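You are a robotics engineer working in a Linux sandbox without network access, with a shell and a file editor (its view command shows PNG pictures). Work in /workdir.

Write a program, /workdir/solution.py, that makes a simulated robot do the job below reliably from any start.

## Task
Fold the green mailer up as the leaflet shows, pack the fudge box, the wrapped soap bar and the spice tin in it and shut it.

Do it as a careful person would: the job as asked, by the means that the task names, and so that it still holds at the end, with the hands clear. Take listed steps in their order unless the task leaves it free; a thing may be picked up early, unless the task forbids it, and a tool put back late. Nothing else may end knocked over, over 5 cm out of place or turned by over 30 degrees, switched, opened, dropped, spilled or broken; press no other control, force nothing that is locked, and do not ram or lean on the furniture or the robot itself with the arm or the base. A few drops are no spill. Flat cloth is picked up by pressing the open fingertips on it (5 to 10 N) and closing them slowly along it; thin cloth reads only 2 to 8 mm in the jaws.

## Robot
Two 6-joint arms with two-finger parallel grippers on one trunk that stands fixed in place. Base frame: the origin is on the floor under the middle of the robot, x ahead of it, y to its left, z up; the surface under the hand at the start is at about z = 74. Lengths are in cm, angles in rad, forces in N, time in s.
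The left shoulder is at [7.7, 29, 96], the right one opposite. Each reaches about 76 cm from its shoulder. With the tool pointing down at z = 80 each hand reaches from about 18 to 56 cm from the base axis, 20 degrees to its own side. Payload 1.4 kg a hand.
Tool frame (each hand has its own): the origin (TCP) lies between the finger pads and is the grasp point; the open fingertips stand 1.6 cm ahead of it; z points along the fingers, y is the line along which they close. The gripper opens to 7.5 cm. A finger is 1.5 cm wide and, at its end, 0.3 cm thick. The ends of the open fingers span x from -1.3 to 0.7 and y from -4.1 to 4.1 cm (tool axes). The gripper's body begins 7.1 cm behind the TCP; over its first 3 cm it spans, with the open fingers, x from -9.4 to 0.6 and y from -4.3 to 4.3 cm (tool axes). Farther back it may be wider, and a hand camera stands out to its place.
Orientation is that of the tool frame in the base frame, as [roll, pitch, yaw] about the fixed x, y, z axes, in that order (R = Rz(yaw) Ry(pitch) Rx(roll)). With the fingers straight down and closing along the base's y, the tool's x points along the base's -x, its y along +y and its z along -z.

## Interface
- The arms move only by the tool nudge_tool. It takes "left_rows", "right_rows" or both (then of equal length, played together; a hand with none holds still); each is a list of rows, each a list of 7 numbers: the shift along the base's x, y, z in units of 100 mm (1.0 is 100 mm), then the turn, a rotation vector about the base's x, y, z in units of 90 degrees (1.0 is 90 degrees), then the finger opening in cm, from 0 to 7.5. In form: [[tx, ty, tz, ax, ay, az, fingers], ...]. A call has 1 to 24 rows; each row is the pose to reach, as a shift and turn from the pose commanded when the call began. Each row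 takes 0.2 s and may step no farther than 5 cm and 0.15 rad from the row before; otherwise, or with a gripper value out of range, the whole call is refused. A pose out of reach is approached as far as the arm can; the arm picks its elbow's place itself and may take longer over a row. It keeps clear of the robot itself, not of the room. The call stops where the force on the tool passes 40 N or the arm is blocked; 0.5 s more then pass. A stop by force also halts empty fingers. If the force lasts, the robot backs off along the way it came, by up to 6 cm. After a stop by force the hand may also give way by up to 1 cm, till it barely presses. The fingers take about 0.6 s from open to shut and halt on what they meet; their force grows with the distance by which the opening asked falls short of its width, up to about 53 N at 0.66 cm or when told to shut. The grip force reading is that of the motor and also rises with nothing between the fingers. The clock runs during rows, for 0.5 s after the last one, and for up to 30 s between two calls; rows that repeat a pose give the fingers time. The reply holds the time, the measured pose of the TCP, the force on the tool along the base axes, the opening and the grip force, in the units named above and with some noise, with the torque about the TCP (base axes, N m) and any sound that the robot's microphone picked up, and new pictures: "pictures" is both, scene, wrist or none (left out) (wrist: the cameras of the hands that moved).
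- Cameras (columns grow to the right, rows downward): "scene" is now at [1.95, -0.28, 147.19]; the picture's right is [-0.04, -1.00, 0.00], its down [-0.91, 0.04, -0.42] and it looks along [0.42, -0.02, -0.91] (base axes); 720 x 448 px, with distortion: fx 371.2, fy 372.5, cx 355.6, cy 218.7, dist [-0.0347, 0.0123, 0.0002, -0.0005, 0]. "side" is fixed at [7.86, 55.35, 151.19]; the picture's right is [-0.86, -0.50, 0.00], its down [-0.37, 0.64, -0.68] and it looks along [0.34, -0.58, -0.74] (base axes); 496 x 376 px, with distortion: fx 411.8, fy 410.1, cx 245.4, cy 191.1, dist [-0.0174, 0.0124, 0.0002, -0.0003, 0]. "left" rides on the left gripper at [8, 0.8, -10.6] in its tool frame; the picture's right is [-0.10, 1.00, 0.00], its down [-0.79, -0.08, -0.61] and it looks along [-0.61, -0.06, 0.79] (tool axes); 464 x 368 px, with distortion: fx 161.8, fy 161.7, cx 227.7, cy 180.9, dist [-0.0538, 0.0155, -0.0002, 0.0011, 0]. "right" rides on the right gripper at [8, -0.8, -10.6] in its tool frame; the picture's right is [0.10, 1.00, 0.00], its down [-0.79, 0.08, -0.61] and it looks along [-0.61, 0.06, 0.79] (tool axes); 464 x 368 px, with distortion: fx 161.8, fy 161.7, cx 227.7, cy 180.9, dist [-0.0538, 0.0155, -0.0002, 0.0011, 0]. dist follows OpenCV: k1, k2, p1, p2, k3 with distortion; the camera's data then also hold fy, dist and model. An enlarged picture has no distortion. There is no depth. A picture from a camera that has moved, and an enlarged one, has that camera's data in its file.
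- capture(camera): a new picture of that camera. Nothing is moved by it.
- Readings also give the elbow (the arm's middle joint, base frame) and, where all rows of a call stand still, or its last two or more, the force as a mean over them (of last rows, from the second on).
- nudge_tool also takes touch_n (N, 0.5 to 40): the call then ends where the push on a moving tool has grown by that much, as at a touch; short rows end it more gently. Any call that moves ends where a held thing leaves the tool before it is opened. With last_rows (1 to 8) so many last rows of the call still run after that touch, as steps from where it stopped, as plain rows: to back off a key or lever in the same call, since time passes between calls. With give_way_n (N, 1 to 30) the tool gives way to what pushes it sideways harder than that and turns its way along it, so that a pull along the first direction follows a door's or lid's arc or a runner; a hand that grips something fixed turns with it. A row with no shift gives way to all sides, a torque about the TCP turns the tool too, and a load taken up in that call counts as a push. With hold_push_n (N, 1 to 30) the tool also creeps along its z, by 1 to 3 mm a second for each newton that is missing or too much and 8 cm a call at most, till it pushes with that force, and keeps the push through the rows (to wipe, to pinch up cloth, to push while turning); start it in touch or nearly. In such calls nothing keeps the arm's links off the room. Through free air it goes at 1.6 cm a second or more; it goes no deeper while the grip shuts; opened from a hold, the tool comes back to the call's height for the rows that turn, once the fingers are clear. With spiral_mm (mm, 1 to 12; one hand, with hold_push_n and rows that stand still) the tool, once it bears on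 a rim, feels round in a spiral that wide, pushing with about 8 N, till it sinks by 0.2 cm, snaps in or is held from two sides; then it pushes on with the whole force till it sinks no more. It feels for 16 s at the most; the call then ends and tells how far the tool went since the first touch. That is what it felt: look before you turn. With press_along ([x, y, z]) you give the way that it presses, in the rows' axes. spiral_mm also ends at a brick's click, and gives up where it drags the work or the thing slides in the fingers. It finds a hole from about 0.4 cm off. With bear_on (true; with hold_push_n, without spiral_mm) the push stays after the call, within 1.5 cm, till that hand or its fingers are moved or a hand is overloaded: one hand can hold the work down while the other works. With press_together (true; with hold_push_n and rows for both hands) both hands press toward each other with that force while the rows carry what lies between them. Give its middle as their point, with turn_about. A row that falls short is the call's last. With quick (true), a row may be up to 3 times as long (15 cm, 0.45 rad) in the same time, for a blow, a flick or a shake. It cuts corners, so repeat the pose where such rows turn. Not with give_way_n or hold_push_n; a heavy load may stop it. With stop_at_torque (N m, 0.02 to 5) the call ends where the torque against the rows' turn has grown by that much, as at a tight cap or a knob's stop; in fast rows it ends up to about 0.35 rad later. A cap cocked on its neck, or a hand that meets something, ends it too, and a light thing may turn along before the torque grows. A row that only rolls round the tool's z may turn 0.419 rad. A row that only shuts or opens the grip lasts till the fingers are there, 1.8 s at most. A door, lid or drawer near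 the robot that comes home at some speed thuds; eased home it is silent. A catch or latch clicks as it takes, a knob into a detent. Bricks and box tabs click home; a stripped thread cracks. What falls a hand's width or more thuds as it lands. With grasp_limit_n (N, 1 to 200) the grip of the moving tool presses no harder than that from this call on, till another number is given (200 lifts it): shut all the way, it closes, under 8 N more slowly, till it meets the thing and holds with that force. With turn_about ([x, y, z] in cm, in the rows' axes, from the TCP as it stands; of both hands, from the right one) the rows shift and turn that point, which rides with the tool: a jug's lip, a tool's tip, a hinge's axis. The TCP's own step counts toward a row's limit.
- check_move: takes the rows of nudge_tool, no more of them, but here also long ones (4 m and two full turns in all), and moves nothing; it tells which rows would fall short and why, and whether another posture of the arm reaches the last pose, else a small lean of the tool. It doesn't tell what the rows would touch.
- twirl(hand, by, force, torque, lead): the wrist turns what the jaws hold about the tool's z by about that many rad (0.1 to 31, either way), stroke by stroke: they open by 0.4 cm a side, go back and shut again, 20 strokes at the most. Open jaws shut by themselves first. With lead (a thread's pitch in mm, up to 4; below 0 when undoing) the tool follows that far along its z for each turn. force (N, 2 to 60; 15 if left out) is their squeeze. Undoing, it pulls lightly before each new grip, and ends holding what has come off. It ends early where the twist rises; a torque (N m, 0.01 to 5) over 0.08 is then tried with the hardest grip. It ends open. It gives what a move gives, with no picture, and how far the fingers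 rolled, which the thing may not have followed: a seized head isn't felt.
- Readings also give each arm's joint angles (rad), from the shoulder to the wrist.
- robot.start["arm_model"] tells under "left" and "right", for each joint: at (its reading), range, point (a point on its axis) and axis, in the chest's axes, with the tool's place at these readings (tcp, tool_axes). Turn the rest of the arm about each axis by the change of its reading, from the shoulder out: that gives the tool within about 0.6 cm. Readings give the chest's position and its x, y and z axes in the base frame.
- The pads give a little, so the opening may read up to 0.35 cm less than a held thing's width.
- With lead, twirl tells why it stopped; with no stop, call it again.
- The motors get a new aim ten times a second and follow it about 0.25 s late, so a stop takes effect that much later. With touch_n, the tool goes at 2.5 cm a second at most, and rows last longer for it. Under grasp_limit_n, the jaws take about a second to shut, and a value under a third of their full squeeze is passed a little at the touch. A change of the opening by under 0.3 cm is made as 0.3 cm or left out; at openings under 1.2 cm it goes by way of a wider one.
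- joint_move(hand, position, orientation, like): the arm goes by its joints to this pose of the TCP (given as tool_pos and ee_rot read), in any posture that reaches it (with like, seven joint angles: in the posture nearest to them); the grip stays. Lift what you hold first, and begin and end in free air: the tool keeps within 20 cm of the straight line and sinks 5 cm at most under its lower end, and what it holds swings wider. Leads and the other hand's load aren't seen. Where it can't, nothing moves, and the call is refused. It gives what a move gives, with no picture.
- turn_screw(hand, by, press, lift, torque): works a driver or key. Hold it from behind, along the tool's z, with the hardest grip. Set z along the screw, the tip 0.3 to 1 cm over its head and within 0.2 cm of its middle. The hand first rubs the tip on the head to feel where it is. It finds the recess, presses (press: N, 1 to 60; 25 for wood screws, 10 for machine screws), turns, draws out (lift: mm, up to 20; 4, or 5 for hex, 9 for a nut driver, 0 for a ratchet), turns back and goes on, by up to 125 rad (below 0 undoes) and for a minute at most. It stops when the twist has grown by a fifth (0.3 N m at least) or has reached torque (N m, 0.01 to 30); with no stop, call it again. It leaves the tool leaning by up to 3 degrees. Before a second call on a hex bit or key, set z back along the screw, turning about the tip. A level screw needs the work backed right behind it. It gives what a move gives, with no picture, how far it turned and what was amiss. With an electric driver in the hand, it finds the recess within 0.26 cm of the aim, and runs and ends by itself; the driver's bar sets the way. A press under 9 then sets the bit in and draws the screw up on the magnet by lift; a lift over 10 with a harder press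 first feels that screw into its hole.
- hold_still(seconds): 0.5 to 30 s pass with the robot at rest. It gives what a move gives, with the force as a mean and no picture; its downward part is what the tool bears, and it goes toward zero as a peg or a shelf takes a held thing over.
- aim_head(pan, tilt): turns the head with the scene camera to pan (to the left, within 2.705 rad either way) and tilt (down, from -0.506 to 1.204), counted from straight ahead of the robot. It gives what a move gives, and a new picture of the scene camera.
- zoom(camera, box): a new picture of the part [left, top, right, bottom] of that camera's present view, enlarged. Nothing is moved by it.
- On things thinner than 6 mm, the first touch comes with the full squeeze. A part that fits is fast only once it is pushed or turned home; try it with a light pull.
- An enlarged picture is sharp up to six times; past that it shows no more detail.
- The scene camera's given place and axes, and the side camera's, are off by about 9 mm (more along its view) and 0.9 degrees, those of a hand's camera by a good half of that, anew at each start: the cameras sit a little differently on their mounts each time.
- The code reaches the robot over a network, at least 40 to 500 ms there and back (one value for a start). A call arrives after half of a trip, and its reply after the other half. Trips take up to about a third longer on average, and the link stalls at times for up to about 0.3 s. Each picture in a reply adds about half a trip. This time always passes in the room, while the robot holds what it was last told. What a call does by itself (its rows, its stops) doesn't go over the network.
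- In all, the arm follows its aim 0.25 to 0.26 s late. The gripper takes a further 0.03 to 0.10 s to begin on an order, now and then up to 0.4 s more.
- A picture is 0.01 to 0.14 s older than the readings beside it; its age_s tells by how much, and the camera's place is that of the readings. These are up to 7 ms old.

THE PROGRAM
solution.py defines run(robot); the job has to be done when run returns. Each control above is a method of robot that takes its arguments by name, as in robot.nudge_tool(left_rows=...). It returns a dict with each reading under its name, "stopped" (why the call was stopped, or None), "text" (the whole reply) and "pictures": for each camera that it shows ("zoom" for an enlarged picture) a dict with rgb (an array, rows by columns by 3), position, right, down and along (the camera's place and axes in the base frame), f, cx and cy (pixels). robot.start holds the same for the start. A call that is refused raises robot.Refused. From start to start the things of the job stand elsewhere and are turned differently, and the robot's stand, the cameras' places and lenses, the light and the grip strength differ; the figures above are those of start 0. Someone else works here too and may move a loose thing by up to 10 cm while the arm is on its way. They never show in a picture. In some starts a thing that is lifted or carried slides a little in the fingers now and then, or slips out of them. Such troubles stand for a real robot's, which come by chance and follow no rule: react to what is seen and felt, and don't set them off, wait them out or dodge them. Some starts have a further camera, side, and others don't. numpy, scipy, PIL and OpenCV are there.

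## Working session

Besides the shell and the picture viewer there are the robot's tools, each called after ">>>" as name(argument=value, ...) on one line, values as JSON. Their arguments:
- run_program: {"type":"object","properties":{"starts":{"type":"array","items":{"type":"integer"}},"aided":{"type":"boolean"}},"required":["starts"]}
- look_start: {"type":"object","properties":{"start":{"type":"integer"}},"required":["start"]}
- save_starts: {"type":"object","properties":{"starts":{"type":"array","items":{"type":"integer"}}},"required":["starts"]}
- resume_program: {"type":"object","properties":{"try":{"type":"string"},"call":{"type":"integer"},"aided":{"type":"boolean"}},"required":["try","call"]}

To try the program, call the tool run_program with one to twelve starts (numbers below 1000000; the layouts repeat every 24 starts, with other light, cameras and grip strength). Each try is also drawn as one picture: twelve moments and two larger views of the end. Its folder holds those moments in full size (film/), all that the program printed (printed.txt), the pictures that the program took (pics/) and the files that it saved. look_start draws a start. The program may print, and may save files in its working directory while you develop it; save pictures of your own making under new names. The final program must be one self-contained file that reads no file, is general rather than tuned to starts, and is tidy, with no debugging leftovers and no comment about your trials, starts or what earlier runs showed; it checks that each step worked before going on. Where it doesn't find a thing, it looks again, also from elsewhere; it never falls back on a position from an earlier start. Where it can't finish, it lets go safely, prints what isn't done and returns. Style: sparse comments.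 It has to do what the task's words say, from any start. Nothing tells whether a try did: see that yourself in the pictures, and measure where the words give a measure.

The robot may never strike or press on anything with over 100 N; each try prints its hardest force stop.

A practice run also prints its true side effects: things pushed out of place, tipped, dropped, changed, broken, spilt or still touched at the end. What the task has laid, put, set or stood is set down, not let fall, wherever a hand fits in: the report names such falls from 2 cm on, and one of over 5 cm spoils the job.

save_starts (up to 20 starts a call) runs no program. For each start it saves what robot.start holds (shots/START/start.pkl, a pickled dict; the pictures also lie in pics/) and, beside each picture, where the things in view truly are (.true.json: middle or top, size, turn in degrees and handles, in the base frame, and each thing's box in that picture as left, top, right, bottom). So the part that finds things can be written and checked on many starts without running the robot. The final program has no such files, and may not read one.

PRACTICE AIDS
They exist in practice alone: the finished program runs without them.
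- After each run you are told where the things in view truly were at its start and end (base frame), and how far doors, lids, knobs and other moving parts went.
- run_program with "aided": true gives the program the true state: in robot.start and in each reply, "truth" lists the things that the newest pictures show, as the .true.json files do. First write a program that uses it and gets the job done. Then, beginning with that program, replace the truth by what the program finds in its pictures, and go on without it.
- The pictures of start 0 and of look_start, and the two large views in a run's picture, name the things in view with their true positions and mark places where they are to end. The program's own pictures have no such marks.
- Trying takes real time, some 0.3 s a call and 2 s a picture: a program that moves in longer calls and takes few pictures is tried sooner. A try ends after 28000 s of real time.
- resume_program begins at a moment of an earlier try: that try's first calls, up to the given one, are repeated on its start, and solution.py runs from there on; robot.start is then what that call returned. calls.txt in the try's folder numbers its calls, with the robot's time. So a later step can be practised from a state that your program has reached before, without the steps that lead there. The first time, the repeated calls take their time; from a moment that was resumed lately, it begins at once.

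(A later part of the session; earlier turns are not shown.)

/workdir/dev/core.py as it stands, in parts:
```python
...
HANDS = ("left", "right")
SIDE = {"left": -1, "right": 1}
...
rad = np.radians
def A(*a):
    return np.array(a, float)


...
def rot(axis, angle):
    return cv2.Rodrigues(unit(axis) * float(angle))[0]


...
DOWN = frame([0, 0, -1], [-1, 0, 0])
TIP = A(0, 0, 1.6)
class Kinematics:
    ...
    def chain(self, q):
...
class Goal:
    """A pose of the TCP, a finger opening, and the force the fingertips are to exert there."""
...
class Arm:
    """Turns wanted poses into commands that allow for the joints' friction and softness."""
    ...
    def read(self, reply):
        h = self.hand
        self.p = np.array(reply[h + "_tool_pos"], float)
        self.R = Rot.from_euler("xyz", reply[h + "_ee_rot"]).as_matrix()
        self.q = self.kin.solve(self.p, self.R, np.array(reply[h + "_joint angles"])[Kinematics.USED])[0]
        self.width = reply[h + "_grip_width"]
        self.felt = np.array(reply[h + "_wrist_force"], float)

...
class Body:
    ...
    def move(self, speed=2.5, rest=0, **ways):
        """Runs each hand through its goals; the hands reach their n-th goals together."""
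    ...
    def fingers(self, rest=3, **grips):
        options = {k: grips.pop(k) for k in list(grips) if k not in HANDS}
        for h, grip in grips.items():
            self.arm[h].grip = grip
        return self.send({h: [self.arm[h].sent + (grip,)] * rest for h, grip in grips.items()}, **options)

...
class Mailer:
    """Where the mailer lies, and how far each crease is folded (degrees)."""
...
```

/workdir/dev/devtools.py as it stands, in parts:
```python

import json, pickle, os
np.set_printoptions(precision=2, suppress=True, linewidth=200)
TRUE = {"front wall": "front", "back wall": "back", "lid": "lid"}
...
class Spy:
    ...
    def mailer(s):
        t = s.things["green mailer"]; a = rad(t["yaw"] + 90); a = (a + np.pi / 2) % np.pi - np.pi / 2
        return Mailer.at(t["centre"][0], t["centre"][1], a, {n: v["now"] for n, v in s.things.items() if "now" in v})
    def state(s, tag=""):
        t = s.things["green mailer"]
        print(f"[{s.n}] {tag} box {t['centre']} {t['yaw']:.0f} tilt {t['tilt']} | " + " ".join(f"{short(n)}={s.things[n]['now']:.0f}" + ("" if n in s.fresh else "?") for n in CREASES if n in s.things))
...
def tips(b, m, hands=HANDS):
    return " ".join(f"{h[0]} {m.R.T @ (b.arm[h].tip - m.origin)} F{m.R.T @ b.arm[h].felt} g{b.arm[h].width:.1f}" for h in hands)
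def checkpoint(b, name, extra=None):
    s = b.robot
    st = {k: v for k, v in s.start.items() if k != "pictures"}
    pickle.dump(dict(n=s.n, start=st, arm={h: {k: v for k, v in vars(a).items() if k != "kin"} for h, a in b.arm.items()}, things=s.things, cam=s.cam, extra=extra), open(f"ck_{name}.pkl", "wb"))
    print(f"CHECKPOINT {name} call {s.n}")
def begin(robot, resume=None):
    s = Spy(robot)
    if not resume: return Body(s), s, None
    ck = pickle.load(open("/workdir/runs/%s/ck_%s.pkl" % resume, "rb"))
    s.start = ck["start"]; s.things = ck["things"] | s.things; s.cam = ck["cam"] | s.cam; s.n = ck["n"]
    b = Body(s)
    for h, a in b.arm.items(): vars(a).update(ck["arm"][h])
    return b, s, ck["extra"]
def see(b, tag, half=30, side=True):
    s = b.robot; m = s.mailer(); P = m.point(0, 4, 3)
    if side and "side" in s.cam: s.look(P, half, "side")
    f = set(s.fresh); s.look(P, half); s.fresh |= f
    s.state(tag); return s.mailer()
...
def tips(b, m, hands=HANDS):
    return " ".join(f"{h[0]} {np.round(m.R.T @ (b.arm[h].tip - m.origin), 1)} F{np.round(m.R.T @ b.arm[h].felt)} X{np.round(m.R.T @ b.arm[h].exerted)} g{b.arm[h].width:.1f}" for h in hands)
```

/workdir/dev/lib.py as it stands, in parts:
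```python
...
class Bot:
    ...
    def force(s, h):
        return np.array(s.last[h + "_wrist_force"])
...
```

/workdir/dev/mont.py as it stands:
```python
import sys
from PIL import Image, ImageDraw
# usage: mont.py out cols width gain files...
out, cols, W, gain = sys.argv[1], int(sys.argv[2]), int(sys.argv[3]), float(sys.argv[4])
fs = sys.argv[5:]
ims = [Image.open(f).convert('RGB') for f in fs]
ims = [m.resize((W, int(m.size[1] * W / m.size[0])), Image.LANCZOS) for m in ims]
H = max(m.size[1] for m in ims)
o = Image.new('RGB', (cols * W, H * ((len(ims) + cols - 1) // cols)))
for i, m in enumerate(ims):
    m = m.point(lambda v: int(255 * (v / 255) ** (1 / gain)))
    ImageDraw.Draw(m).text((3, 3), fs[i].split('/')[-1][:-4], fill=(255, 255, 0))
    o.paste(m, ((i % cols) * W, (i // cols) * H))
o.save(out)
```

>>> run_program(starts=[11])

```text
start 11: the program ran to its end; ended at 71 s after 40 calls; force stops 0; side effects: none; picture: runs/016_start11/film.png
truly, at the start (base frame, cm): green mailer middle [44.1, 4.7, 74.1], turned -90.0 degrees; fudge box middle [36.9, -32.8, 75.0], turned -104.0 degrees; green mailer inside top [44.5, 4.7, 74.3], turned -90.0 degrees; wrapped soap bar middle [47.3, -29.3, 75.0], turned -76.0 degrees; spice tin middle [42.5, 31.9, 75.0], turned -94.0 degrees; green mailer left front ear middle [35.5, 16.7, 74.1], turned to -0.0 degrees (shut 90.0, open 0.0); green mailer left outer wall middle [44.0, 17.6, 74.1], turned to -0.0 degrees (shut 90.0, open 0.0); green mailer left wall top middle [44.0, 21.0, 74.1], turned to 0.0 degrees (shut 90.0, open 0.0); green mailer left inner wall middle [44.0, 24.3, 74.1], turned to 0.0 degrees (shut 90.0, open 0.0); green mailer front wall middle [35.4, 4.7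, 74.1], turned to 0.0 degrees (shut 90.0, open 0.0); green mailer left back ear middle [52.6, 16.8, 74.1], turned to 0.0 degrees (shut 90.0, open 0.0); green mailer right front ear middle [35.6, -7.3, 74.1], turned to -0.0 degrees (shut 90.0, open 0.0); green mailer back wall middle [52.8, 4.8, 74.1], turned to -0.0 degrees (shut 90.0, open 0.0); green mailer right inner wall middle [44.2, -14.9, 74.1], turned to 0.0 degrees (shut 90.0, open 0.0); green mailer right wall top middle [44.2, -11.6, 74.1], turned to 0.0 degrees (shut 90.0, open 0.0); green mailer right outer wall middle [44.2, -8.2, 74.1], turned to -0.0 degrees (shut 90.0, open 0.0)
truly, at the end (base frame, cm): green mailer middle [42.6, 4.9, 74.2], turned -88.0 degrees; fudge box middle [36.9, -32.8, 75.0], turned -104.0 degrees; green mailer inside top [43.0, 5.0, 74.3], turned -88.0 degrees; wrapped soap bar middle [47.3, -29.3, 75.0], turned -76.0 degrees; spice tin middle [42.5, 31.9, 75.0], turned -94.0 degrees; green mailer left inner wall middle [41.9, 24.5, 74.2], turned to 0.0 degrees (shut 90.0, open 0.0); green mailer left wall top middle [42.1, 21.2, 74.2], turned to -0.0 degrees (shut 90.0, open 0.0); green mailer left outer wall middle [42.2, 17.8, 74.2], turned to 0.0 degrees (shut 90.0, open 0.0); green mailer left front ear middle [33.6, 16.6, 74.2], turned to -0.0 degrees (shut 90.0, open 0.0); green mailer right inner wall middle [43.3, -14.7, 74.2], turned to -0.0 degrees (shut 90.0, open 0.0); green mailer right wall top middle [43.2, -11.3, 74.2], turned to -0.0 degrees (shut 90.0, open 0.0); green mailer left back ear middle [50.8, 17.2, 74.2], turned to -0.0 degrees (shut 90.0, open 0.0); green mailer right outer wall middle [43.1, -8.0, 74.2], turned to 0.0 degrees (shut 90.0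, open 0.0); green mailer right front ear middle [34.5, -7.4, 74.2], turned to 0.0 degrees (shut 90.0, open 0.0); green mailer right back ear middle [51.6, -6.7, 74.2], turned to -0.0 degrees (shut 90.0, open 0.0); green mailer front wall middle [34.0, 4.6, 74.2], turned to 0.2 degrees (shut 90.0, open 0.0)
truly, parts that move: green mailer left front ear turns from 90 (shut) to 0 (open) degrees: -0 at the start, -0 to -0 on the way, -0 at the end; green mailer left outer wall turns from 90 (shut) to 0 (open) degrees: -0 at the start, -0 to -0 on the way, 0 at the end; green mailer left wall top turns from 90 (shut) to 0 (open) degrees: 0 at the start, -0.1 to 0 on the way, -0 at the end; green mailer left inner wall turns from 90 (shut) to 0 (open) degrees: 0 at the start, 0 to 0 on the way, 0 at the end; green mailer front wall turns from 90 (shut) to 0 (open) degrees: 0 at the start, 0 to 0.2 on the way, 0.2 at the end; green mailer left back ear turns from 90 (shut) to 0 (open) degrees: 0 at the start, 0 to 0 on the way, -0 at the end; green mailer right front ear turns from 90 (shut) to 0 (open) degrees: -0 at the start, -0 to -0 on the way, 0 at the end; green mailer back wall turns from 90 (shut) to 0 (open) degrees: -0 at the start, -0 to -0 on the way, -0 at the end
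g0.0
(6, 0, -20) l [-26.5  12.2  -0.2] F[ 4. -0. 22.] X[ -5.  -0. -18.] g0.0 r [26.7 12.2 -0.4] F[-6.  0. 21.] X[  5.  -0. -18.] g0.0
(2, 0, -20) l [-26.3  12.2  -0.3] F[ 1. -2. 22.] X[ -1.  -0. -18.] g0.0 r [26.5 12.2 -0.4] F[-2.  1. 22.] X[  1.  -0. -18.] g0.0
(-2, 0, -20) l [-26.   12.2  -0.2] F[-2.  1. 22.] X[  2.  -0. -19.] g0.0 r [26.2 12.1 -0.4] F[ 1. -0. 22.] X[ -2.  -0. -18.] g0.0
(-6, 0, -20) l [-25.8  12.2  -0.2] F[-5.  0. 22.] X[  6.  -0. -18.] g0.0 r [26.  12.2 -0.4] F[ 5.  1. 22.] X[ -6.  -0. -18.] g0.0
(-10, 0, -20) l [-25.7  12.2  -0.2] F[-8.  1. 23.] X[  9.  -0. -18.] g0.0 r [25.9 12.1 -0.4] F[ 8. -0. 22.] X[-10.  -0. -18.] g0.0
(-6, 0, -20) l [-25.8  12.2  -0.2] F[-5.  1. 23.] X[  6.  -0. -18.] g0.0 r [26.  12.1 -0.4] F[ 5.  1. 22.] X[ -6.  -0. -18.] g0.0
(0, 0, -20) l [-26.1  12.2  -0.2] F[ 0.  2. 23.] X[  0.  -0. -19.] g0.0 r [26.4 12.2 -0.4] F[ 0.  0. 22.] X[ -1.  -0. -18.] g0.0
(0, 2, -20) l [-26.1  12.2  -0.2] F[-0. -0. 24.] X[  0.   2. -19.] g0.0 r [26.3 12.2 -0.4] F[-1. -0. 22.] X[ -1.   2. -18.] g0.0
(0, 4, -20) l [-26.2  12.3  -0.2] F[ 1. -2. 22.] X[  0.   4. -18.] g0.0 r [26.4 12.3 -0.4] F[-1. -3. 22.] X[ -1.   3. -18.] g0.0
(0, 6, -20) l [-26.2  12.4  -0.2] F[ 1. -4. 22.] X[  0.   5. -19.] g0.0 r [26.5 12.4 -0.4] F[ 1. -5. 22.] X[ -1.   5. -18.] g0.0
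(0, 8, -20) l [-26.2  12.4  -0.1] F[ 0. -6. 22.] X[  0.   7. -19.] g0.0 r [26.4 12.5 -0.3] F[-0. -8. 22.] X[ -1.   7. -18.] g0.0
(0, 10, -20) l [-26.2  12.5  -0.2] F[-1. -8. 22.] X[  0.   9. -19.] g0.0 r [26.4 12.5 -0.3] F[ -1. -10.  20.] X[ -1.   9. -18.] g0.0
(0, 6, -20) l [-26.2  12.4  -0.2] F[ 0. -3. 23.] X[  0.   5. -19.] g0.0 r [26.4 12.4 -0.3] F[-0. -6. 23.] X[ -1.   5. -18.] g0.0
(0, 2, -20) l [-26.1  12.3  -0.2] F[-1. -1. 23.] X[  0.   2. -19.] g0.0 r [26.4 12.2 -0.4] F[ 0. -2. 22.] X[ -1.   2. -18.] g0.0
(0, -2, -20) l [-26.1  12.1  -0.3] F[-1.  2. 23.] X[  0.  -2. -18.] g0.0 r [26.4 11.9 -0.5] F[-2.  2. 21.] X[ -1.  -2. -17.] g0.0
(0, -6, -20) l [-26.1  11.6  -0.4] F[-1.  4. 22.] X[  0.  -6. -18.] g0.0 r [26.4 11.6 -0.5] F[-0.  7. 22.] X[ -1.  -6. -17.] g0.0
(0, -10, -20) l [-26.1  10.3  -0.4] F[ 1.  8. 19.] X[  0.  -8. -18.] g0.0 r [26.3 11.4 -0.5] F[-0.  8. 22.] X[ -0. -10. -17.] g0.0
(0, -6, -20) l [-26.2   9.5  -0.4] F[-0.  6. 21.] X[  0.  -3. -17.] g0.0 r [26.3 11.6 -0.5] F[ 0.  5. 22.] X[ -1.  -6. -17.] g0.0
(0, 0, -20) l [-26.2  10.   -0.3] F[-0.  1. 24.] X[  0.   2. -18.] g0.0 r [26.4 12.2 -0.4] F[-0.  1. 20.] X[ -1.  -0. -18.] g0.0
```

```bash
cd /workdir; head -14 runs/016_start11/printed.txt | cut -c1-200; python3 - <<'E'
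exec(open('/workdir/dev/plan.py').read())
L=pickle.load(open('runs/016_start11/log.pkl','rb'))
S=pickle.load(open('/workdir/shots/11/start.pkl','rb'))
K=Kinematics(S["arm_model"]['right'], np.array(S["chest position"]))
np.set_printoptions(precision=3)
for e in [e for e in L if e['h']=='right'][:16]:
    p,R,pts,ax=K.chain(e['q']); tau=np.cross(ax,p-pts)@e['F']/100+ax@e['M']
    print(e['ff'][2], round((p+R@TIP)[2]-74,2), ((e['cmd']-e['q'])*Arm.STIFF).round(2), (-tau).round(2))
E
```

```text
(0, 0, 0) l [-26.   12.2   0.1] F[0. 0. 2.] X[ 0. -0. -1.] g0.0 r [26.4 12.1 -0.1] F[-0. -0.  1.] X[-1. -0.  0.] g0.0
(0, 0, -2) l [-26.1  12.2   0.1] F[0. 1. 5.] X[ 0. -0. -2.] g0.0 r [26.3 12.2 -0.1] F[0. 0. 5.] X[-1. -0. -1.] g0.0
(0, 0, -4) l [-26.1  12.2   0. ] F[-0.  0.  7.] X[ 0. -0. -4.] g0.0 r [26.3 12.2 -0.2] F[-1.  2.  8.] X[-1. -0. -3.] g0.0
(0, 0, -8) l [-26.1  12.2  -0. ] F[-1.  2. 13.] X[ 0. -0. -8.] g0.0 r [26.3 12.2 -0.2] F[ 0.  1. 11.] X[-1. -0. -7.] g0.0
(0, 0, -12) l [-26.1  12.2  -0.1] F[ 0.  2. 15.] X[  0.  -0. -11.] g0.0 r [26.3 12.2 -0.3] F[-0. -1. 14.] X[ -1.  -0. -10.] g0.0
(0, 0, -16) l [-26.1  12.2  -0.2] F[ 0.  2. 17.] X[  0.  -0. -15.] g0.0 r [26.4 12.2 -0.3] F[-1.  0. 17.] X[ -1.  -0. -14.] g0.0
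(0, 0, -20) l [-26.2  12.2  -0.2] F[ 1.  2. 24.] X[  0.  -0. -18.] g0.0 r [26.4 12.2 -0.4] F[-1. -1. 21.] X[ -1.  -0. -17.] g0.0
(0, 0, -16) l [-26.2  12.2  -0.2] F[ 0.  0. 20.] X[  0.  -0. -15.] g0.0 r [26.4 12.2 -0.4] F[-1. -0. 20.] X[ -1.  -0. -14.] g0.0
(0, 0, -12) l [-26.2  12.2  -0.1] F[ 0.  2. 18.] X[  0.  -0. -11.] g0.0 r [26.4 12.2 -0.3] F[-0.  0. 15.] X[ -1.  -0. -10.] g0.0
(0, 0, -8) l [-26.1  12.2  -0.1] F[ 0.  0. 13.] X[ 0. -0. -7.] g0.0 r [26.3 12.2 -0.2] F[-1. -0. 11.] X[-1. -0. -7.] g0.0
(0, 0, -12) l [-26.1  12.2  -0.1] F[ 0.  1. 15.] X[  0.  -0. -11.] g0.0 r [26.3 12.2 -0.3] F[-0.  1. 15.] X[ -1.  -0. -10.] g0.0
(0, 0, -16) l [-26.1  12.2  -0.2] F[-0.  2. 19.] X[  0.  -0. -15.] g0.0 r [26.4 12.2 -0.3] F[-0.  1. 18.] X[ -1.  -0. -14.] g0.0
(0, 0, -20) l [-26.1  12.2  -0.2] F[ 0.  2. 23.] X[  0.  -0. -18.] g0.0 r [26.4 12.2 -0.4] F[-0. -0. 21.] X[ -1.  -0. -18.] g0.0
(2, 0, -20) l [-26.3  12.2  -0.2] F[ 1.  0. 23.] X[ -1.  -0. -18.] g0.0 r [26.5 12.2 -0.4] F[-1. -1. 20.] X[  1.  -0. -18.] g0.0
0.0 7.64 [ 0.24  1.05  0.26 -0.08  0.13 -0.09] [-0.07  0.19  0.11 -0.06  0.09 -0.08]
0.0 0.39 [ 0.2   1.28  0.71 -0.18  0.12 -0.07] [-0.05  0.23 -0.09 -0.22  0.11 -0.05]
0.0 -0.06 [ 0.17  1.35  0.98 -0.12  0.11 -0.07] [-0.04  0.21  0.05 -0.08  0.04 -0.  ]
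-2.0 -0.15 [ 0.01  1.96  1.   -0.13  0.11 -0.08] [ 0.04  1.66  0.88 -0.11  0.03 -0.03]
-4.0 -0.17 [ 0.05  2.5   1.35 -0.22  0.13 -0.08] [-0.3   2.92  2.01  0.18  0.23 -0.1 ]
-8.0 -0.21 [-0.01  3.69  1.89 -0.38  0.15 -0.09] [ 0.18  3.54  1.91 -0.21 -0.02  0.01]
-12.0 -0.3 [ 0.01  4.77  2.44 -0.52  0.17 -0.08] [-0.13  4.25  1.79 -0.66  0.16 -0.05]
-16.0 -0.35 [ 0.03  5.89  3.05 -0.69  0.18 -0.08] [-0.41  5.65  2.79 -0.54  0.3  -0.06]
-20.0 -0.41 [ 0.06  7.08  3.51 -0.84  0.2  -0.08] [-0.24  6.57  2.73 -1.06  0.24 -0.03]
-16.0 -0.36 [ 0.11  5.89  3.02 -0.68  0.18 -0.07] [-0.28  6.22  2.85 -0.75  0.25 -0.03]
-12.0 -0.29 [ 0.07  4.79  2.43 -0.53  0.15 -0.08] [-0.01  4.78  2.28 -0.49  0.15 -0.06]
-8.0 -0.24 [-0.06  3.62  1.9  -0.37  0.13 -0.07] [-0.4   3.66  1.68 -0.42  0.29 -0.07]
-12.0 -0.29 [-0.08  4.82  2.38 -0.53  0.15 -0.07] [-0.09  5.18  2.88 -0.23  0.11  0.01]
-16.0 -0.34 [-0.02  5.95  2.97 -0.69  0.18 -0.07] [-0.09  5.96  3.18 -0.38  0.1  -0.  ]
-20.0 -0.39 [-0.07  7.12  3.52 -0.85  0.18 -0.07] [-0.13  6.65  2.98 -0.89  0.17 -0.04]
-20.0 -0.38 [-0.46  7.14  3.74 -0.79  0.53 -0.15] [-0.43  6.45  2.86 -0.85  0.34 -0.04]
```

```bash
cd /workdir
python3 - <<'E'
s=open('/workdir/dev/devtools.py').read()
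s=s.replace('import json, pickle, os\n','''import json, pickle, os, builtins
def print(*a, **k):
    with open("log.txt", "a") as f: builtins.print(*a, file=f)
''')
open('/workdir/dev/devtools.py','w').write(s)
E
cat > dev/steps1.py <<'E'

def tilted(deg):
    return A(-np.sin(rad(deg)), 0, -np.cos(rad(deg)))
FRONT = A(0, -1, 0)
def pad(m, h, u, z, tilt, push=0, press=0, by_joints=False):
    return m.goal(h, A(u, 0, z), tilted(tilt), FRONT, 7.5, A(-push, 0, -press), at=A(0, -3.75, 1.6), by_joints=by_joints)
def wall_grip(m, h, depth, grip, slope=45, beta=10, **k):
    w = A(np.cos(rad(slope)), 0, np.sin(rad(slope)))
    return m.goal(h, A(16.5, 0, 0.3) + w * (6 - depth), -w * np.cos(rad(beta)) + A(0, 1, 0) * np.sin(rad(beta)), FRONT, grip, **k)
def pitched(m, deg, lift):
    pivot = A(0, 5.65 if deg > 0 else -5.65, 0); R = rot([1, 0, 0], -rad(deg))
    return Mailer(m.origin + m.R @ (pivot - R @ pivot + A(0, 0, lift)), m.R @ R, m.fold)
def park(b):
    b.move(speed=4, **{h: [Goal(A(27, -SIDE[h] * 40, 98), DOWN, 0, by_joints=True)] for h in HANDS})
def seq(*gs): return {h: [g(h) for g in gs] for h in HANDS}
def drag(b, m, to):
    def at(m, z, press=0, pull=None, **k):
        def goal(h):
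            g = m.goal(h, A(10, 0, z), A(0, 0, -1), FRONT, 0, A(0, 0, -press), **k)
            if pull: g.force[:2] = pull[h][:2]
            return g
        return goal
    b.move(speed=4, **seq(at(m, 6, by_joints=True)))
    b.move(speed=1.5, rest=1, **seq(at(m, 0.3), at(m, 0.3, 5)))
    n = 5
    for s in list(np.arange(1, n + 1) / n) + [1.1]:
        k = Mailer.at(*(m.origin + (to.origin - m.origin) * s)[:2], m.turn + (to.turn - m.turn) * s)
        b.move(speed=1.5, **seq(at(k, 0.3, 5, {h: b.arm[h].exerted for h in HANDS})))
    b.move(speed=1.5, **seq(at(k, 0.3), at(k, 5)))
E
cat > dev/exp07.py <<'E'
def run(robot):
    b, s, _ = begin(robot, ("015_start7", "dragged"))
    m = s.mailer()
    b.move(speed=3, **seq(lambda h: pad(m, h, 23.7, 5, 10, by_joints=True)))
    print("above", tips(b, m))
    b.move(speed=1, **seq(lambda h: pad(m, h, 23.7, 0, 10, 0, 0.5)))
    print("down", tips(b, m))
    b.move(speed=1, **seq(lambda h: pad(m, h, 22.5, 0, 10, 2, 1), lambda h: pad(m, h, 22.5, 0, 10, 6, 1)))
    print("touch", tips(b, m))
    b.move(speed=1, **seq(lambda h: pad(m, h, 22.5, 0, 15, 11, 1)))
    print("squeeze", tips(b, m))
    for a in (0, 10, 25, 40, 55, 70):
        u, z = 16.4 + 6.15 * np.cos(rad(a)), 6.15 * np.sin(rad(a))
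        b.move(speed=0.7, **seq(lambda h: pad(m, h, u, z - 0.3, 15 + a * 0.1, 11 - a * 0.11, -1 - a * 0.02)))
        print(a, round(u, 1), round(z, 1), tips(b, m)); s.state()
    see(b, "held")
    b.move(speed=1, **seq(lambda h: pad(m, h, 21, 7, 25), lambda h: pad(m, h, 25, 9, 25)))
    m = see(b, "released")
    checkpoint(b, "squeezed")
E
cat dev/core.py dev/devtools.py dev/steps1.py dev/exp07.py > solution.py; cat runs/015_start7/calls.txt | head -20 | cut -c1-100
```

```text
1 3.8 s nudge_tool
2 4.1 s zoom
3 4.5 s zoom
4 9.9 s nudge_tool
5 12.1 s nudge_tool
6 13.3 s nudge_tool
7 14.6 s nudge_tool
8 15.7 s nudge_tool
9 17.0 s nudge_tool
10 18.2 s nudge_tool
11 19.2 s nudge_tool
12 20.2 s nudge_tool
13 22.2 s nudge_tool
14 22.5 s zoom
15 22.9 s zoom
16 25.5 s nudge_tool
17 27.5 s nudge_tool
18 28.7 s nudge_tool
19 30.1 s nudge_tool
20 31.3 s nudge_tool
```

>>> resume_program(try="015_start7", call=15, aided=true)

```text
start 7: the program ran to its end; ended at 42 s after 15 calls; force stops 0; side effects: none; picture: runs/017_start7/film.png
truly, at the start (base frame, cm): green mailer middle [36.7, -3.3, 74.1], turned -53.0 degrees; fudge box middle [35.0, -34.4, 75.0], turned -104.0 degrees; green mailer inside top [37.0, -3.1, 74.3], turned -53.0 degrees; wrapped soap bar middle [49.4, -33.0, 75.0], turned -94.0 degrees; spice tin middle [44.8, 30.7, 75.0], turned -104.0 degrees; green mailer right front ear middle [37.0, -18.1, 74.1], turned to -0.0 degrees (shut 90.0, open 0.0); green mailer front wall middle [29.7, -8.5, 74.1], turned to 0.0 degrees (shut 90.0, open 0.0); green mailer right outer wall middle [44.4, -13.7, 74.1], turned to -0.0 degrees (shut 90.0, open 0.0); green mailer right wall top middle [46.4, -16.4, 74.1], turned to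 0.0 degrees (shut 90.0, open 0.0); green mailer left outer wall middle [28.9, 7.0, 74.1], turned to -0.0 degrees (shut 90.0, open 0.0); green mailer left wall top middle [26.9, 9.7, 74.1], turned to 0.0 degrees (shut 90.0, open 0.0); green mailer right inner wall middle [48.4, -19.1, 74.1], turned to 0.0 degrees (shut 90.0, open 0.0); green mailer left front ear middle [22.6, 1.2, 74.1], turned to -0.0 degrees (shut 90.0, open 0.0); green mailer left inner wall middle [24.9, 12.4, 74.1], turned to 0.0 degrees (shut 90.0, open 0.0); green mailer left back ear middle [36.3, 11.4, 74.1], turned to 0.0 degrees (shut 90.0, open 0.0); green mailer back wall middle [43.6, 1.9, 74.1], turned to -0.0 degrees (shut 90.0, open 0.0)
truly, at the end (base frame, cm): green mailer middle [32.4, -1.0, 74.1], turned -86.0 degrees; fudge box middle [35.0, -34.4, 75.0], turned -104.0 degrees; green mailer inside top [32.8, -1.0, 74.3], turned -86.0 degrees; wrapped soap bar middle [49.4, -33.0, 75.0], turned -94.0 degrees; spice tin middle [44.8, 30.7, 75.0], turned -104.0 degrees; green mailer right inner wall middle [33.8, -20.1, 75.9], turned to 26.7 degrees (shut 90.0, open 0.0); green mailer left inner wall middle [31.1, 18.0, 76.0], turned to 4.0 degrees (shut 90.0, open 0.0); green mailer right wall top middle [33.6, -17.3, 74.2], turned to 6.8 degrees (shut 90.0, open 0.0); green mailer left wall top middle [31.3, 15.2, 74.3], turned to 26.8 degrees (shut 90.0, open 0.0); green mailer right outer wall middle [33.4, -13.9, 74.2], turned to 0.4 degrees (shut 90.0, open 0.0); green mailer left outer wall middle [31.5, 11.8, 74.2], turned to 0.3 degrees (shut 90.0, open 0.0); green mailer right front ear middle [24.8, -13.6, 74.2], turned to 0.1 degrees (shut 90.0, open 0.0); green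 mailer left front ear middle [23.0, 10.3, 74.2], turned to 0.1 degrees (shut 90.0, open 0.0); green mailer right back ear middle [41.8, -12.4, 74.2], turned to 0.1 degrees (shut 90.0, open 0.0); green mailer left back ear middle [40.1, 11.6, 74.2], turned to 0.1 degrees (shut 90.0, open 0.0); green mailer right lid wing middle [50.5, -10.7, 74.2], turned to 0.1 degrees (shut 90.0, open 0.0)
truly, parts that move: green mailer right front ear turns from 90 (shut) to 0 (open) degrees: -0 at the start, -0 to 0.1 on the way, 0.1 at the end; green mailer front wall turns from 90 (shut) to 0 (open) degrees: 0 at the start, 0 to 0.1 on the way, 0.1 at the end; green mailer right outer wall turns from 90 (shut) to 0 (open) degrees: -0 at the start, -0 to 2.6 on the way, 0.4 at the end; green mailer right wall top turns from 90 (shut) to 0 (open) degrees: 0 at the start, 0 to 21.8 on the way, 6.8 at the end; green mailer left outer wall turns from 90 (shut) to 0 (open) degrees: -0 at the start, -0 to 2.5 on the way, 0.3 at the end; green mailer left wall top turns from 90 (shut) to 0 (open) degrees: 0 at the start, 0 to 57.8 on the way, 26.8 at the end; green mailer right inner wall turns from 90 (shut) to 0 (open) degrees: 0 at the start, 0 to 57.9 on the way, 26.7 at the end; green mailer left front ear turns from 90 (shut) to 0 (open) degrees: -0 at the start, -0 to 0.1 on the way, 0.1 at the end
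```

```bash
cd /workdir; cut -c1-190 runs/017_start7/log.txt
```

```text
above l [-20.    0.    5.7] F[ 0.  1. -1.] X[ 0. -0. -0.] g7.5 r [20.  -0.1  5.3] F[ 0.  1. -0.] X[ 0. -0.  3.] g7.5
down l [-20.1  -0.5   0.5] F[ 0. -1.  4.] X[-0.  0.  0.] g7.5 r [20.  -0.4  0.7] F[-1. -1.  6.] X[ 0.  0. -1.] g7.5
touch l [-18.    0.1   0.7] F[-6. -1.  1.] X[4. 0. 0.] g7.5 r [19.  -0.4  0.7] F[ 8. -2.  3.] X[-7.  0. -2.] g7.5
squeeze l [-18.    0.2   1. ] F[-7.  1.  0.] X[8. 0. 1.] g7.5 r [19.  -0.4  1. ] F[9. 2. 6.] X[-11.   0.  -1.] g7.5
0 22.5 0.0 l [-18.    0.2   1. ] F[-8.  0.  2.] X[9. 0. 1.] g7.5 r [19.  -0.4  1. ] F[10. -0.  7.] X[-12.   0.  -2.] g7.5
[20]  box [32.6, -1.4, 74.2] -86 tilt 0 | front=0? back=0? LO=0 LT=0 LI=-0 LFE=0 LBE=0 LW=0 RO=0 RT=0 RI=0 RFE=0 RBE=0 RW=0?
10 22.5 1.1 l [-18.3   0.1   2. ] F[-7.  1. -1.] X[9. 0. 1.] g7.5 r [18.7 -0.4  1.9] F[ 8.  0. -1.] X[-10.   0.   0.] g7.5
[21]  box [32.5, -1.1, 74.1] -86 tilt 0 | front=0? back=0? LO=2 LT=2 LI=2 LFE=0 LBE=0 LW=0 RO=3 RT=1 RI=1 RFE=0 RBE=0 RW=0?
25 22.0 2.6 l [-18.    0.    3.7] F[-6. -0.  0.] X[ 8.  0. -0.] g7.5 r [18.3 -0.4  3.6] F[ 7. -0. -0.] X[-8.  0.  0.] g7.5
[22]  box [32.4, -1.0, 74.1] -86 tilt 0 | front=0? back=0? LO=2 LT=11 LI=11 LFE=0 LBE=0 LW=0 RO=1 RT=10 RI=10 RFE=0 RBE=0 RW=0?
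40 21.1 4.0 l [-17.1   0.1   5.4] F[-6. -1.  0.] X[ 7.  0. -1.] g7.5 r [17.4 -0.3  5.4] F[ 6. -0.  1.] X[-7.  0. -1.] g7.5
[23]  box [32.4, -1.0, 74.1] -86 tilt 0 | front=0? back=0? LO=0 LT=24 LI=16 LFE=0 LBE=0 LW=0 RO=-0 RT=20 RI=19 RFE=0 RBE=0 RW=0?
55 19.9 5.0 l [-15.6   0.1   7. ] F[-4.  1.  1.] X[ 5.  0. -2.] g7.5 r [15.9 -0.3  6.9] F[ 5. -1.  2.] X[-5.  1. -3.] g7.5
[24]  box [32.4, -1.0, 74.1] -86 tilt 0 | front=0? back=0? LO=-0 LT=43 LI=17 LFE=0 LBE=0 LW=0 RO=-0 RT=22 RI=39 RFE=0 RBE=0 RW=0?
70 18.5 5.8 l [-14.1   0.    7.8] F[-2. -0. -1.] X[ 3.  0. -1.] g7.5 r [14.4 -0.3  7.8] F[ 3. -0.  1.] X[-3.  1. -2.] g7.5
[25]  box [32.4, -1.0, 74.1] -86 tilt 0 | front=0 back=0? LO=0 LT=58 LI=17 LFE=0 LBE=0 LW=0? RO=-0 RT=22 RI=56 RFE=0 RBE=0 RW=0?
[27] held box [32.4, -1.0, 74.1] -86 tilt 0 | front=0 back=0? LO=0 LT=58 LI=17 LFE=0 LBE=0 LW=0? RO=-0 RT=22 RI=58 RFE=0 RBE=0 RW=0?
[30] released box [32.4, -1.0, 74.1] -86 tilt 0 | front=0? back=0? LO=0 LT=27 LI=4 LFE=0 LBE=0 LW=0? RO=0 RT=7 RI=27 RFE=0 RBE=0 RW=0
CHECKPOINT squeezed call 30
```

```bash
cd /workdir; cat >> dev/steps1.py <<'E'
def squeeze(b, m):
    b.move(speed=3, **seq(lambda h: pad(m, h, 23.7, 5, 10, by_joints=True)))
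    b.move(speed=1, **seq(lambda h: pad(m, h, 23.7, 0, 10, 0, 0.5)))
    b.move(speed=1, **seq(lambda h: pad(m, h, 22.5, 0, 10, 2, 1), lambda h: pad(m, h, 22.5, 0, 10, 6, 1), lambda h: pad(m, h, 22.5, 0, 15, 11, 1)))
    print("squeeze", tips(b, m))
    def arc(a): return lambda h: pad(m, h, 16.4 + 6.15 * np.cos(rad(a)), 6.15 * np.sin(rad(a)) - 0.5, 15 + a * 0.1, 11 - a * 0.13, -1 - a * 0.005)
    b.move(speed=0.7, **seq(*[arc(a) for a in (0, 10, 25, 40, 55, 70)]))
    print("raised", tips(b, m)); b.robot.state()
E
cat > dev/exp07.py <<'E'
def run(robot):
    b, s, _ = begin(robot, ("015_start7", "dragged"))
    m = s.mailer()
    squeeze(b, m)
    def down(depth):
        def g(h):
            w = A(np.cos(rad(68)), 0, np.sin(rad(68)))
            return m.goal(h, A(16.5, 0, 0.3) + w * (6 - depth), tilted(22), FRONT, 3, A(-1, 0, 0), at=A(0, -1.5, 1.6))
        return g
    b.move(speed=0.7, **seq(down(1), down(2.5)))
    print("down", tips(b, m)); s.state()
    b.move(speed=0.7, **seq(lambda h: wall_grip(m, h, 3, 3, 55, 10)))
    print("slope", tips(b, m)); s.state()
    b.fingers(left=0, right=0, rest=4)
    print("shut", tips(b, m)); see(b, "gripped")
    checkpoint(b, "gripped")
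    def hold(k, press=0, slope=45):
        def g(h):
            g = wall_grip(k, h, 3, 0, slope, 10); g.force = A(0, 0, -press); return g
        return g
    b.move(speed=1, **seq(hold(m)))
    m = Mailer.at(30, 0, 0)
    b.move(speed=1, **seq(hold(pitched(m, 0, 1))))
    for a in (15, 30, 45, 55):
        b.move(speed=1, **seq(hold(pitched(m, a, 0), 1)))
        print(a, tips(b, pitched(m, a, 0))); s.state()
    see(b, "tail")
    b.move(speed=1.5, **seq(hold(pitched(m, 30, 0)), hold(pitched(m, 0, 1))))
    see(b, "level")
    m = Mailer.at(38, 0, 0)
    b.move(speed=1.5, **seq(hold(pitched(m, 0, 1))))
    for a in (-15, -30, -45):
        b.move(speed=1, **seq(hold(pitched(m, a, 0), 1)))
        print(a, tips(b, pitched(m, a, 0))); s.state()
    see(b, "nose")
    b.move(speed=1.5, **seq(hold(pitched(m, -20, 0)), hold(pitched(m, 0, 0))))
    m = see(b, "level")
    checkpoint(b, "braked")
E
cat dev/core.py dev/devtools.py dev/steps1.py dev/exp07.py > solution.py
```

```text
(no output)
```

>>> resume_program(try="015_start7", call=15, aided=true)

```text
start 7: the program ran to its end; ended at 66 s after 29 calls; force stops 0; side effects: gift box right inner is still touched; gift box left inner is still touched; picture: runs/018_start7/film.png
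truly, at the start (base frame, cm): green mailer middle [36.7, -3.3, 74.1], turned -53.0 degrees; fudge box middle [35.0, -34.4, 75.0], turned -104.0 degrees; green mailer inside top [37.0, -3.1, 74.3], turned -53.0 degrees; wrapped soap bar middle [49.4, -33.0, 75.0], turned -94.0 degrees; spice tin middle [44.8, 30.7, 75.0], turned -104.0 degrees; green mailer right front ear middle [37.0, -18.1, 74.1], turned to -0.0 degrees (shut 90.0, open 0.0); green mailer front wall middle [29.7, -8.5, 74.1], turned to 0.0 degrees (shut 90.0, open 0.0); green mailer right outer wall middle [44.4, -13.7, 74.1], turned to -0.0 degrees (shut 90.0, open 0.0); green mailer right wall top middle [46.4, -16.4, 74.1], turned to 0.0 degrees (shut 90.0, open 0.0); green mailer left outer wall middle [28.9, 7.0, 74.1], turned to -0.0 degrees (shut 90.0, open 0.0); green mailer left wall top middle [26.9, 9.7, 74.1], turned to 0.0 degrees (shut 90.0, open 0.0); green mailer right inner wall middle [48.4, -19.1, 74.1], turned to 0.0 degrees (shut 90.0, open 0.0); green mailer left front ear middle [22.6, 1.2, 74.1], turned to -0.0 degrees (shut 90.0, open 0.0); green mailer left inner wall middle [24.9, 12.4, 74.1], turned to 0.0 degrees (shut 90.0, open 0.0); green mailer left back ear middle [36.3, 11.4, 74.1], turned to 0.0 degrees (shut 90.0, open 0.0); green mailer back wall middle [43.6, 1.9, 74.1], turned to -0.0 degrees (shut 90.0, open 0.0)
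truly, at the end (base frame, cm): green mailer middle [37.9, -0.2, 74.5], turned -89.0 degrees; fudge box middle [35.0, -34.4, 75.0], turned -104.0 degrees; green mailer inside top [38.3, -0.2, 74.6], turned -89.0 degrees; wrapped soap bar middle [49.4, -33.0, 75.0], turned -94.0 degrees; spice tin middle [44.8, 30.7, 75.0], turned -104.0 degrees; green mailer right inner wall middle [38.2, -18.8, 76.6], turned to 22.4 degrees (shut 90.0, open 0.0); green mailer left inner wall middle [37.6, 18.5, 77.2], turned to 11.4 degrees (shut 90.0, open 0.0); green mailer right wall top middle [38.2, -16.4, 74.3], turned to 24.3 degrees (shut 90.0, open 0.0); green mailer left wall top middle [37.7, 16.1, 75.0], turned to 29.9 degrees (shut 90.0, open 0.0); green mailer right outer wall middle [38.1, -13.1, 74.2], turned to 0.3 degrees (shut 90.0, open 0.0); green mailer left outer wall middle [37.7, 12.7, 74.7], turned to 0.3 degrees (shut 90.0, open 0.0); green mailer right front ear middle [29.7, -12.3, 75.0], turned to 0.6 degrees (shut 90.0, open 0.0); green mailer left front ear middle [29.3, 11.7, 75.4], turned to 0.0 degrees (shut 90.0, open 0.0); green mailer right back ear middle [46.5, -12.0, 75.1], turned to 0.1 degrees (shut 90.0, open 0.0); green mailer left back ear middle [46.2, 11.9, 75.6], turned to 0.1 degrees (shut 90.0, open 0.0); green mailer right lid wing middle [54.8, -10.9, 77.9], turned to 0.8 degrees (shut 90.0, open 0.0)
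truly, parts that move: green mailer right front ear turns from 90 (shut) to 0 (open) degrees: -0 at the start, -0 to 0.6 on the way, 0.6 at the end; green mailer front wall turns from 90 (shut) to 0 (open) degrees: 0 at the start, 0 to 0.1 on the way, 0.1 at the end; green mailer right outer wall turns from 90 (shut) to 0 (open) degrees: -0 at the start, -13.6 to 0.8 on the way, 0.3 at the end; green mailer right wall top turns from 90 (shut) to 0 (open) degrees: 0 at the start, 0 to 60.1 on the way, 24.3 at the end; green mailer left outer wall turns from 90 (shut) to 0 (open) degrees: -0 at the start, -12.4 to 2.6 on the way, 0.3 at the end; green mailer left wall top turns from 90 (shut) to 0 (open) degrees: 0 at the start, 0 to 69.6 on the way, 29.9 at the end; green mailer right inner wall turns from 90 (shut) to 0 (open) degrees: 0 at the start, 0 to 30.3 on the way, 22.4 at the end; green mailer left front ear turns from 90 (shut) to 0 (open) degrees: -0 at the start, -0 to 0.1 on the way, 0 at the end
```

```bash
cd /workdir; cat > dev/l.sh <<'E'
#!/bin/bash
# l.sh [n]: log of the newest run(s)
for d in $(ls -d /workdir/runs/* | tail -${1:-1}); do echo "== $d"; cut -c1-${2:-200} $d/log.txt | sed 's/\. / /g; s/\.]/]/g; s/  */ /g; s/=-0/=0/g; s/ [A-Za-z]*=0?\?\( \|$\)/ /g; s/ [A-Za-z]*=0?\?\( \|$\)/ /g; s/ [A-Za-z]*=0?\?\( \|$\)/ /g'; grep -A12 Traceback $d/printed.txt; done
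E
chmod +x dev/l.sh; dev/l.sh; d=$(ls -d runs/* | tail -1); python3 dev/mont.py pics/m.png 4 400 1.3 $d/pics/*zoom.png
```

```text
== /workdir/runs/018_start7
squeeze l [-18 0.3 1 ] F[-8 2 1] X[ 8 -0 1] g7.5 r [19 -0.4 1 ] F[10 1 5] X[-11 0 -1] g7.5
raised l [-15.4 0.1 7.1] F[-4 -0 2] X[ 4 -0 -3] g7.5 r [15.9 -0.3 6.9] F[ 4 -0 3] X[-5 0 -2] g7.5
[19] box [32.5, -1.0, 74.1] -86 tilt 0 | LT=46 LI=16 RT=42 RI=16 
down l [-14.1 0.1 6.8] F[-1 -1 15] X[ 0 1 -11] g2.9 r [15.9 -0.2 7.2] F[ 6 -0 22] X[ -7 1 -19] g3.0
[20] box [32.5, -1.0, 74.2] -86 tilt 0 | LT=70 LI=28 RT=60 RI=21 
slope l [-18.2 -0.2 2.6] F[0 0 0] X[-1 -0 1] g3.0 r [18.2 0.1 2.9] F[-1 0 1] X[-1 0 -1] g3.0
[21] box [32.2, -0.8, 74.2] -85 tilt 0 | LO=1 LT=34 LI=12 RT=30 RI=26 
shut l [-18.1 -0.1 2.7] F[1 0 0] X[-1 -0 1] g0.2 r [18.1 0 3 ] F[-0 -0 1] X[-0 0 -1] g0.2
[24] gripped box [32.3, -1.0, 74.2] -85 tilt 0 | LO=3 LT=36 LI=14 RO=1 RT=30 RI=26 
CHECKPOINT gripped call 24
15 l [-18.4 0.3 2.4] F[ 2 -1 1] X[-2 -1 0] g0.2 r [18.5 0.7 2.7] F[-1 -2 1] X[ 1 -1 -1] g0.2
[27] box [31.1, -0.2, 75.9] -89 tilt 13 | LO=1 LT=30 LI=12 RO=-4 RT=25 RI=25 RW=1
30 l [-18.5 0.4 2.6] F[ 1 -2 1] X[-1 -0 -1] g0.2 r [18.5 0.7 3.1] F[-1 -2 2] X[-0 -0 -2] g0.2
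[28] box [32.1, -0.1, 77.6] -89 tilt 27 | LO=-3 LT=33 LI=13 RO=-8 RT=25 RI=28 RW=1?
45 l [-18.5 0.2 2.7] F[ 2 -3 -1] X[-0 0 -1] g0.2 r [18.5 0.3 3.4] F[-1 -2 1] X[-1 0 -4] g0.2
[29] box [33.1, -0.1, 78.6] -89 tilt 42 | LO=-4 LT=34 LI=14 RO=-8 RT=24 RI=28 RW=1?
55 l [-18.5 0.1 2.7] F[ 1 -4 -0] X[-0 1 -1] g0.2 r [18.5 0.1 3.6] F[-1 -3 2] X[-1 1 -4] g0.2
[30] box [33.9, 0.0, 79.1] -89 tilt 52 | LO=-4 LT=34 LI=14 RO=-7 RT=23 RI=28 RW=1?
[32] tail box [33.9, 0.0, 79.2] -89 tilt 53 | LO=-4 LT=34 LI=14 RO=-7 RT=23 RI=28 RW=1?
[35] level box [29.7, -0.2, 75.1] -89 tilt 1 | LT=31 LI=11 RT=23 RI=24 RW=1
-15 l [-18.6 -1.4 2.2] F[-0 -0 -1] X[-0 1 0] g0.2 r [18.6 -0.8 2.4] F[-0 1 -0] X[-1 1 -2] g0.2
[37] box [36.4, -0.1, 76.0] -89 tilt 12 | LO=-5 LT=35 LI=13 RO=-6 RT=27 RI=25 RFE=1 RW=1?
-30 l [-18.5 -1.1 2.5] F[-1 -0 0] X[-0 1 -1] g0.2 r [18.5 -0.6 2.6] F[-0 1 -1] X[-1 0 -3] g0.2
[38] box [35.5, -0.2, 78.2] -89 tilt 28 | LO=-12 LT=39 LI=16 RO=-13 RT=30 RI=30 RFE=1 RW=1?
-45 l [-18.5 -1.1 2.7] F[-1 2 1] X[ 0 1 -1] g0.2 r [18.5 -0.7 2.7] F[1 3 2] X[-1 0 -2] g0.2
[39] box [34.2, -0.1, 79.1] -89 tilt 43 | LO=-12 LT=39 LI=16 RO=-14 RT=30 RI=30 RFE=1 RW=1
[41] nose box [34.2, -0.2, 79.2] -89 tilt 43 | LO=-12 LT=39 LI=16 RO=-14 RT=30 RI=30 RFE=1 RW=1
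[44] level box [37.9, -0.2, 74.5] -89 tilt 1 | LT=30 LI=11 RT=24 RI=22 RFE=1 RW=1
CHECKPOINT braked call 44
```

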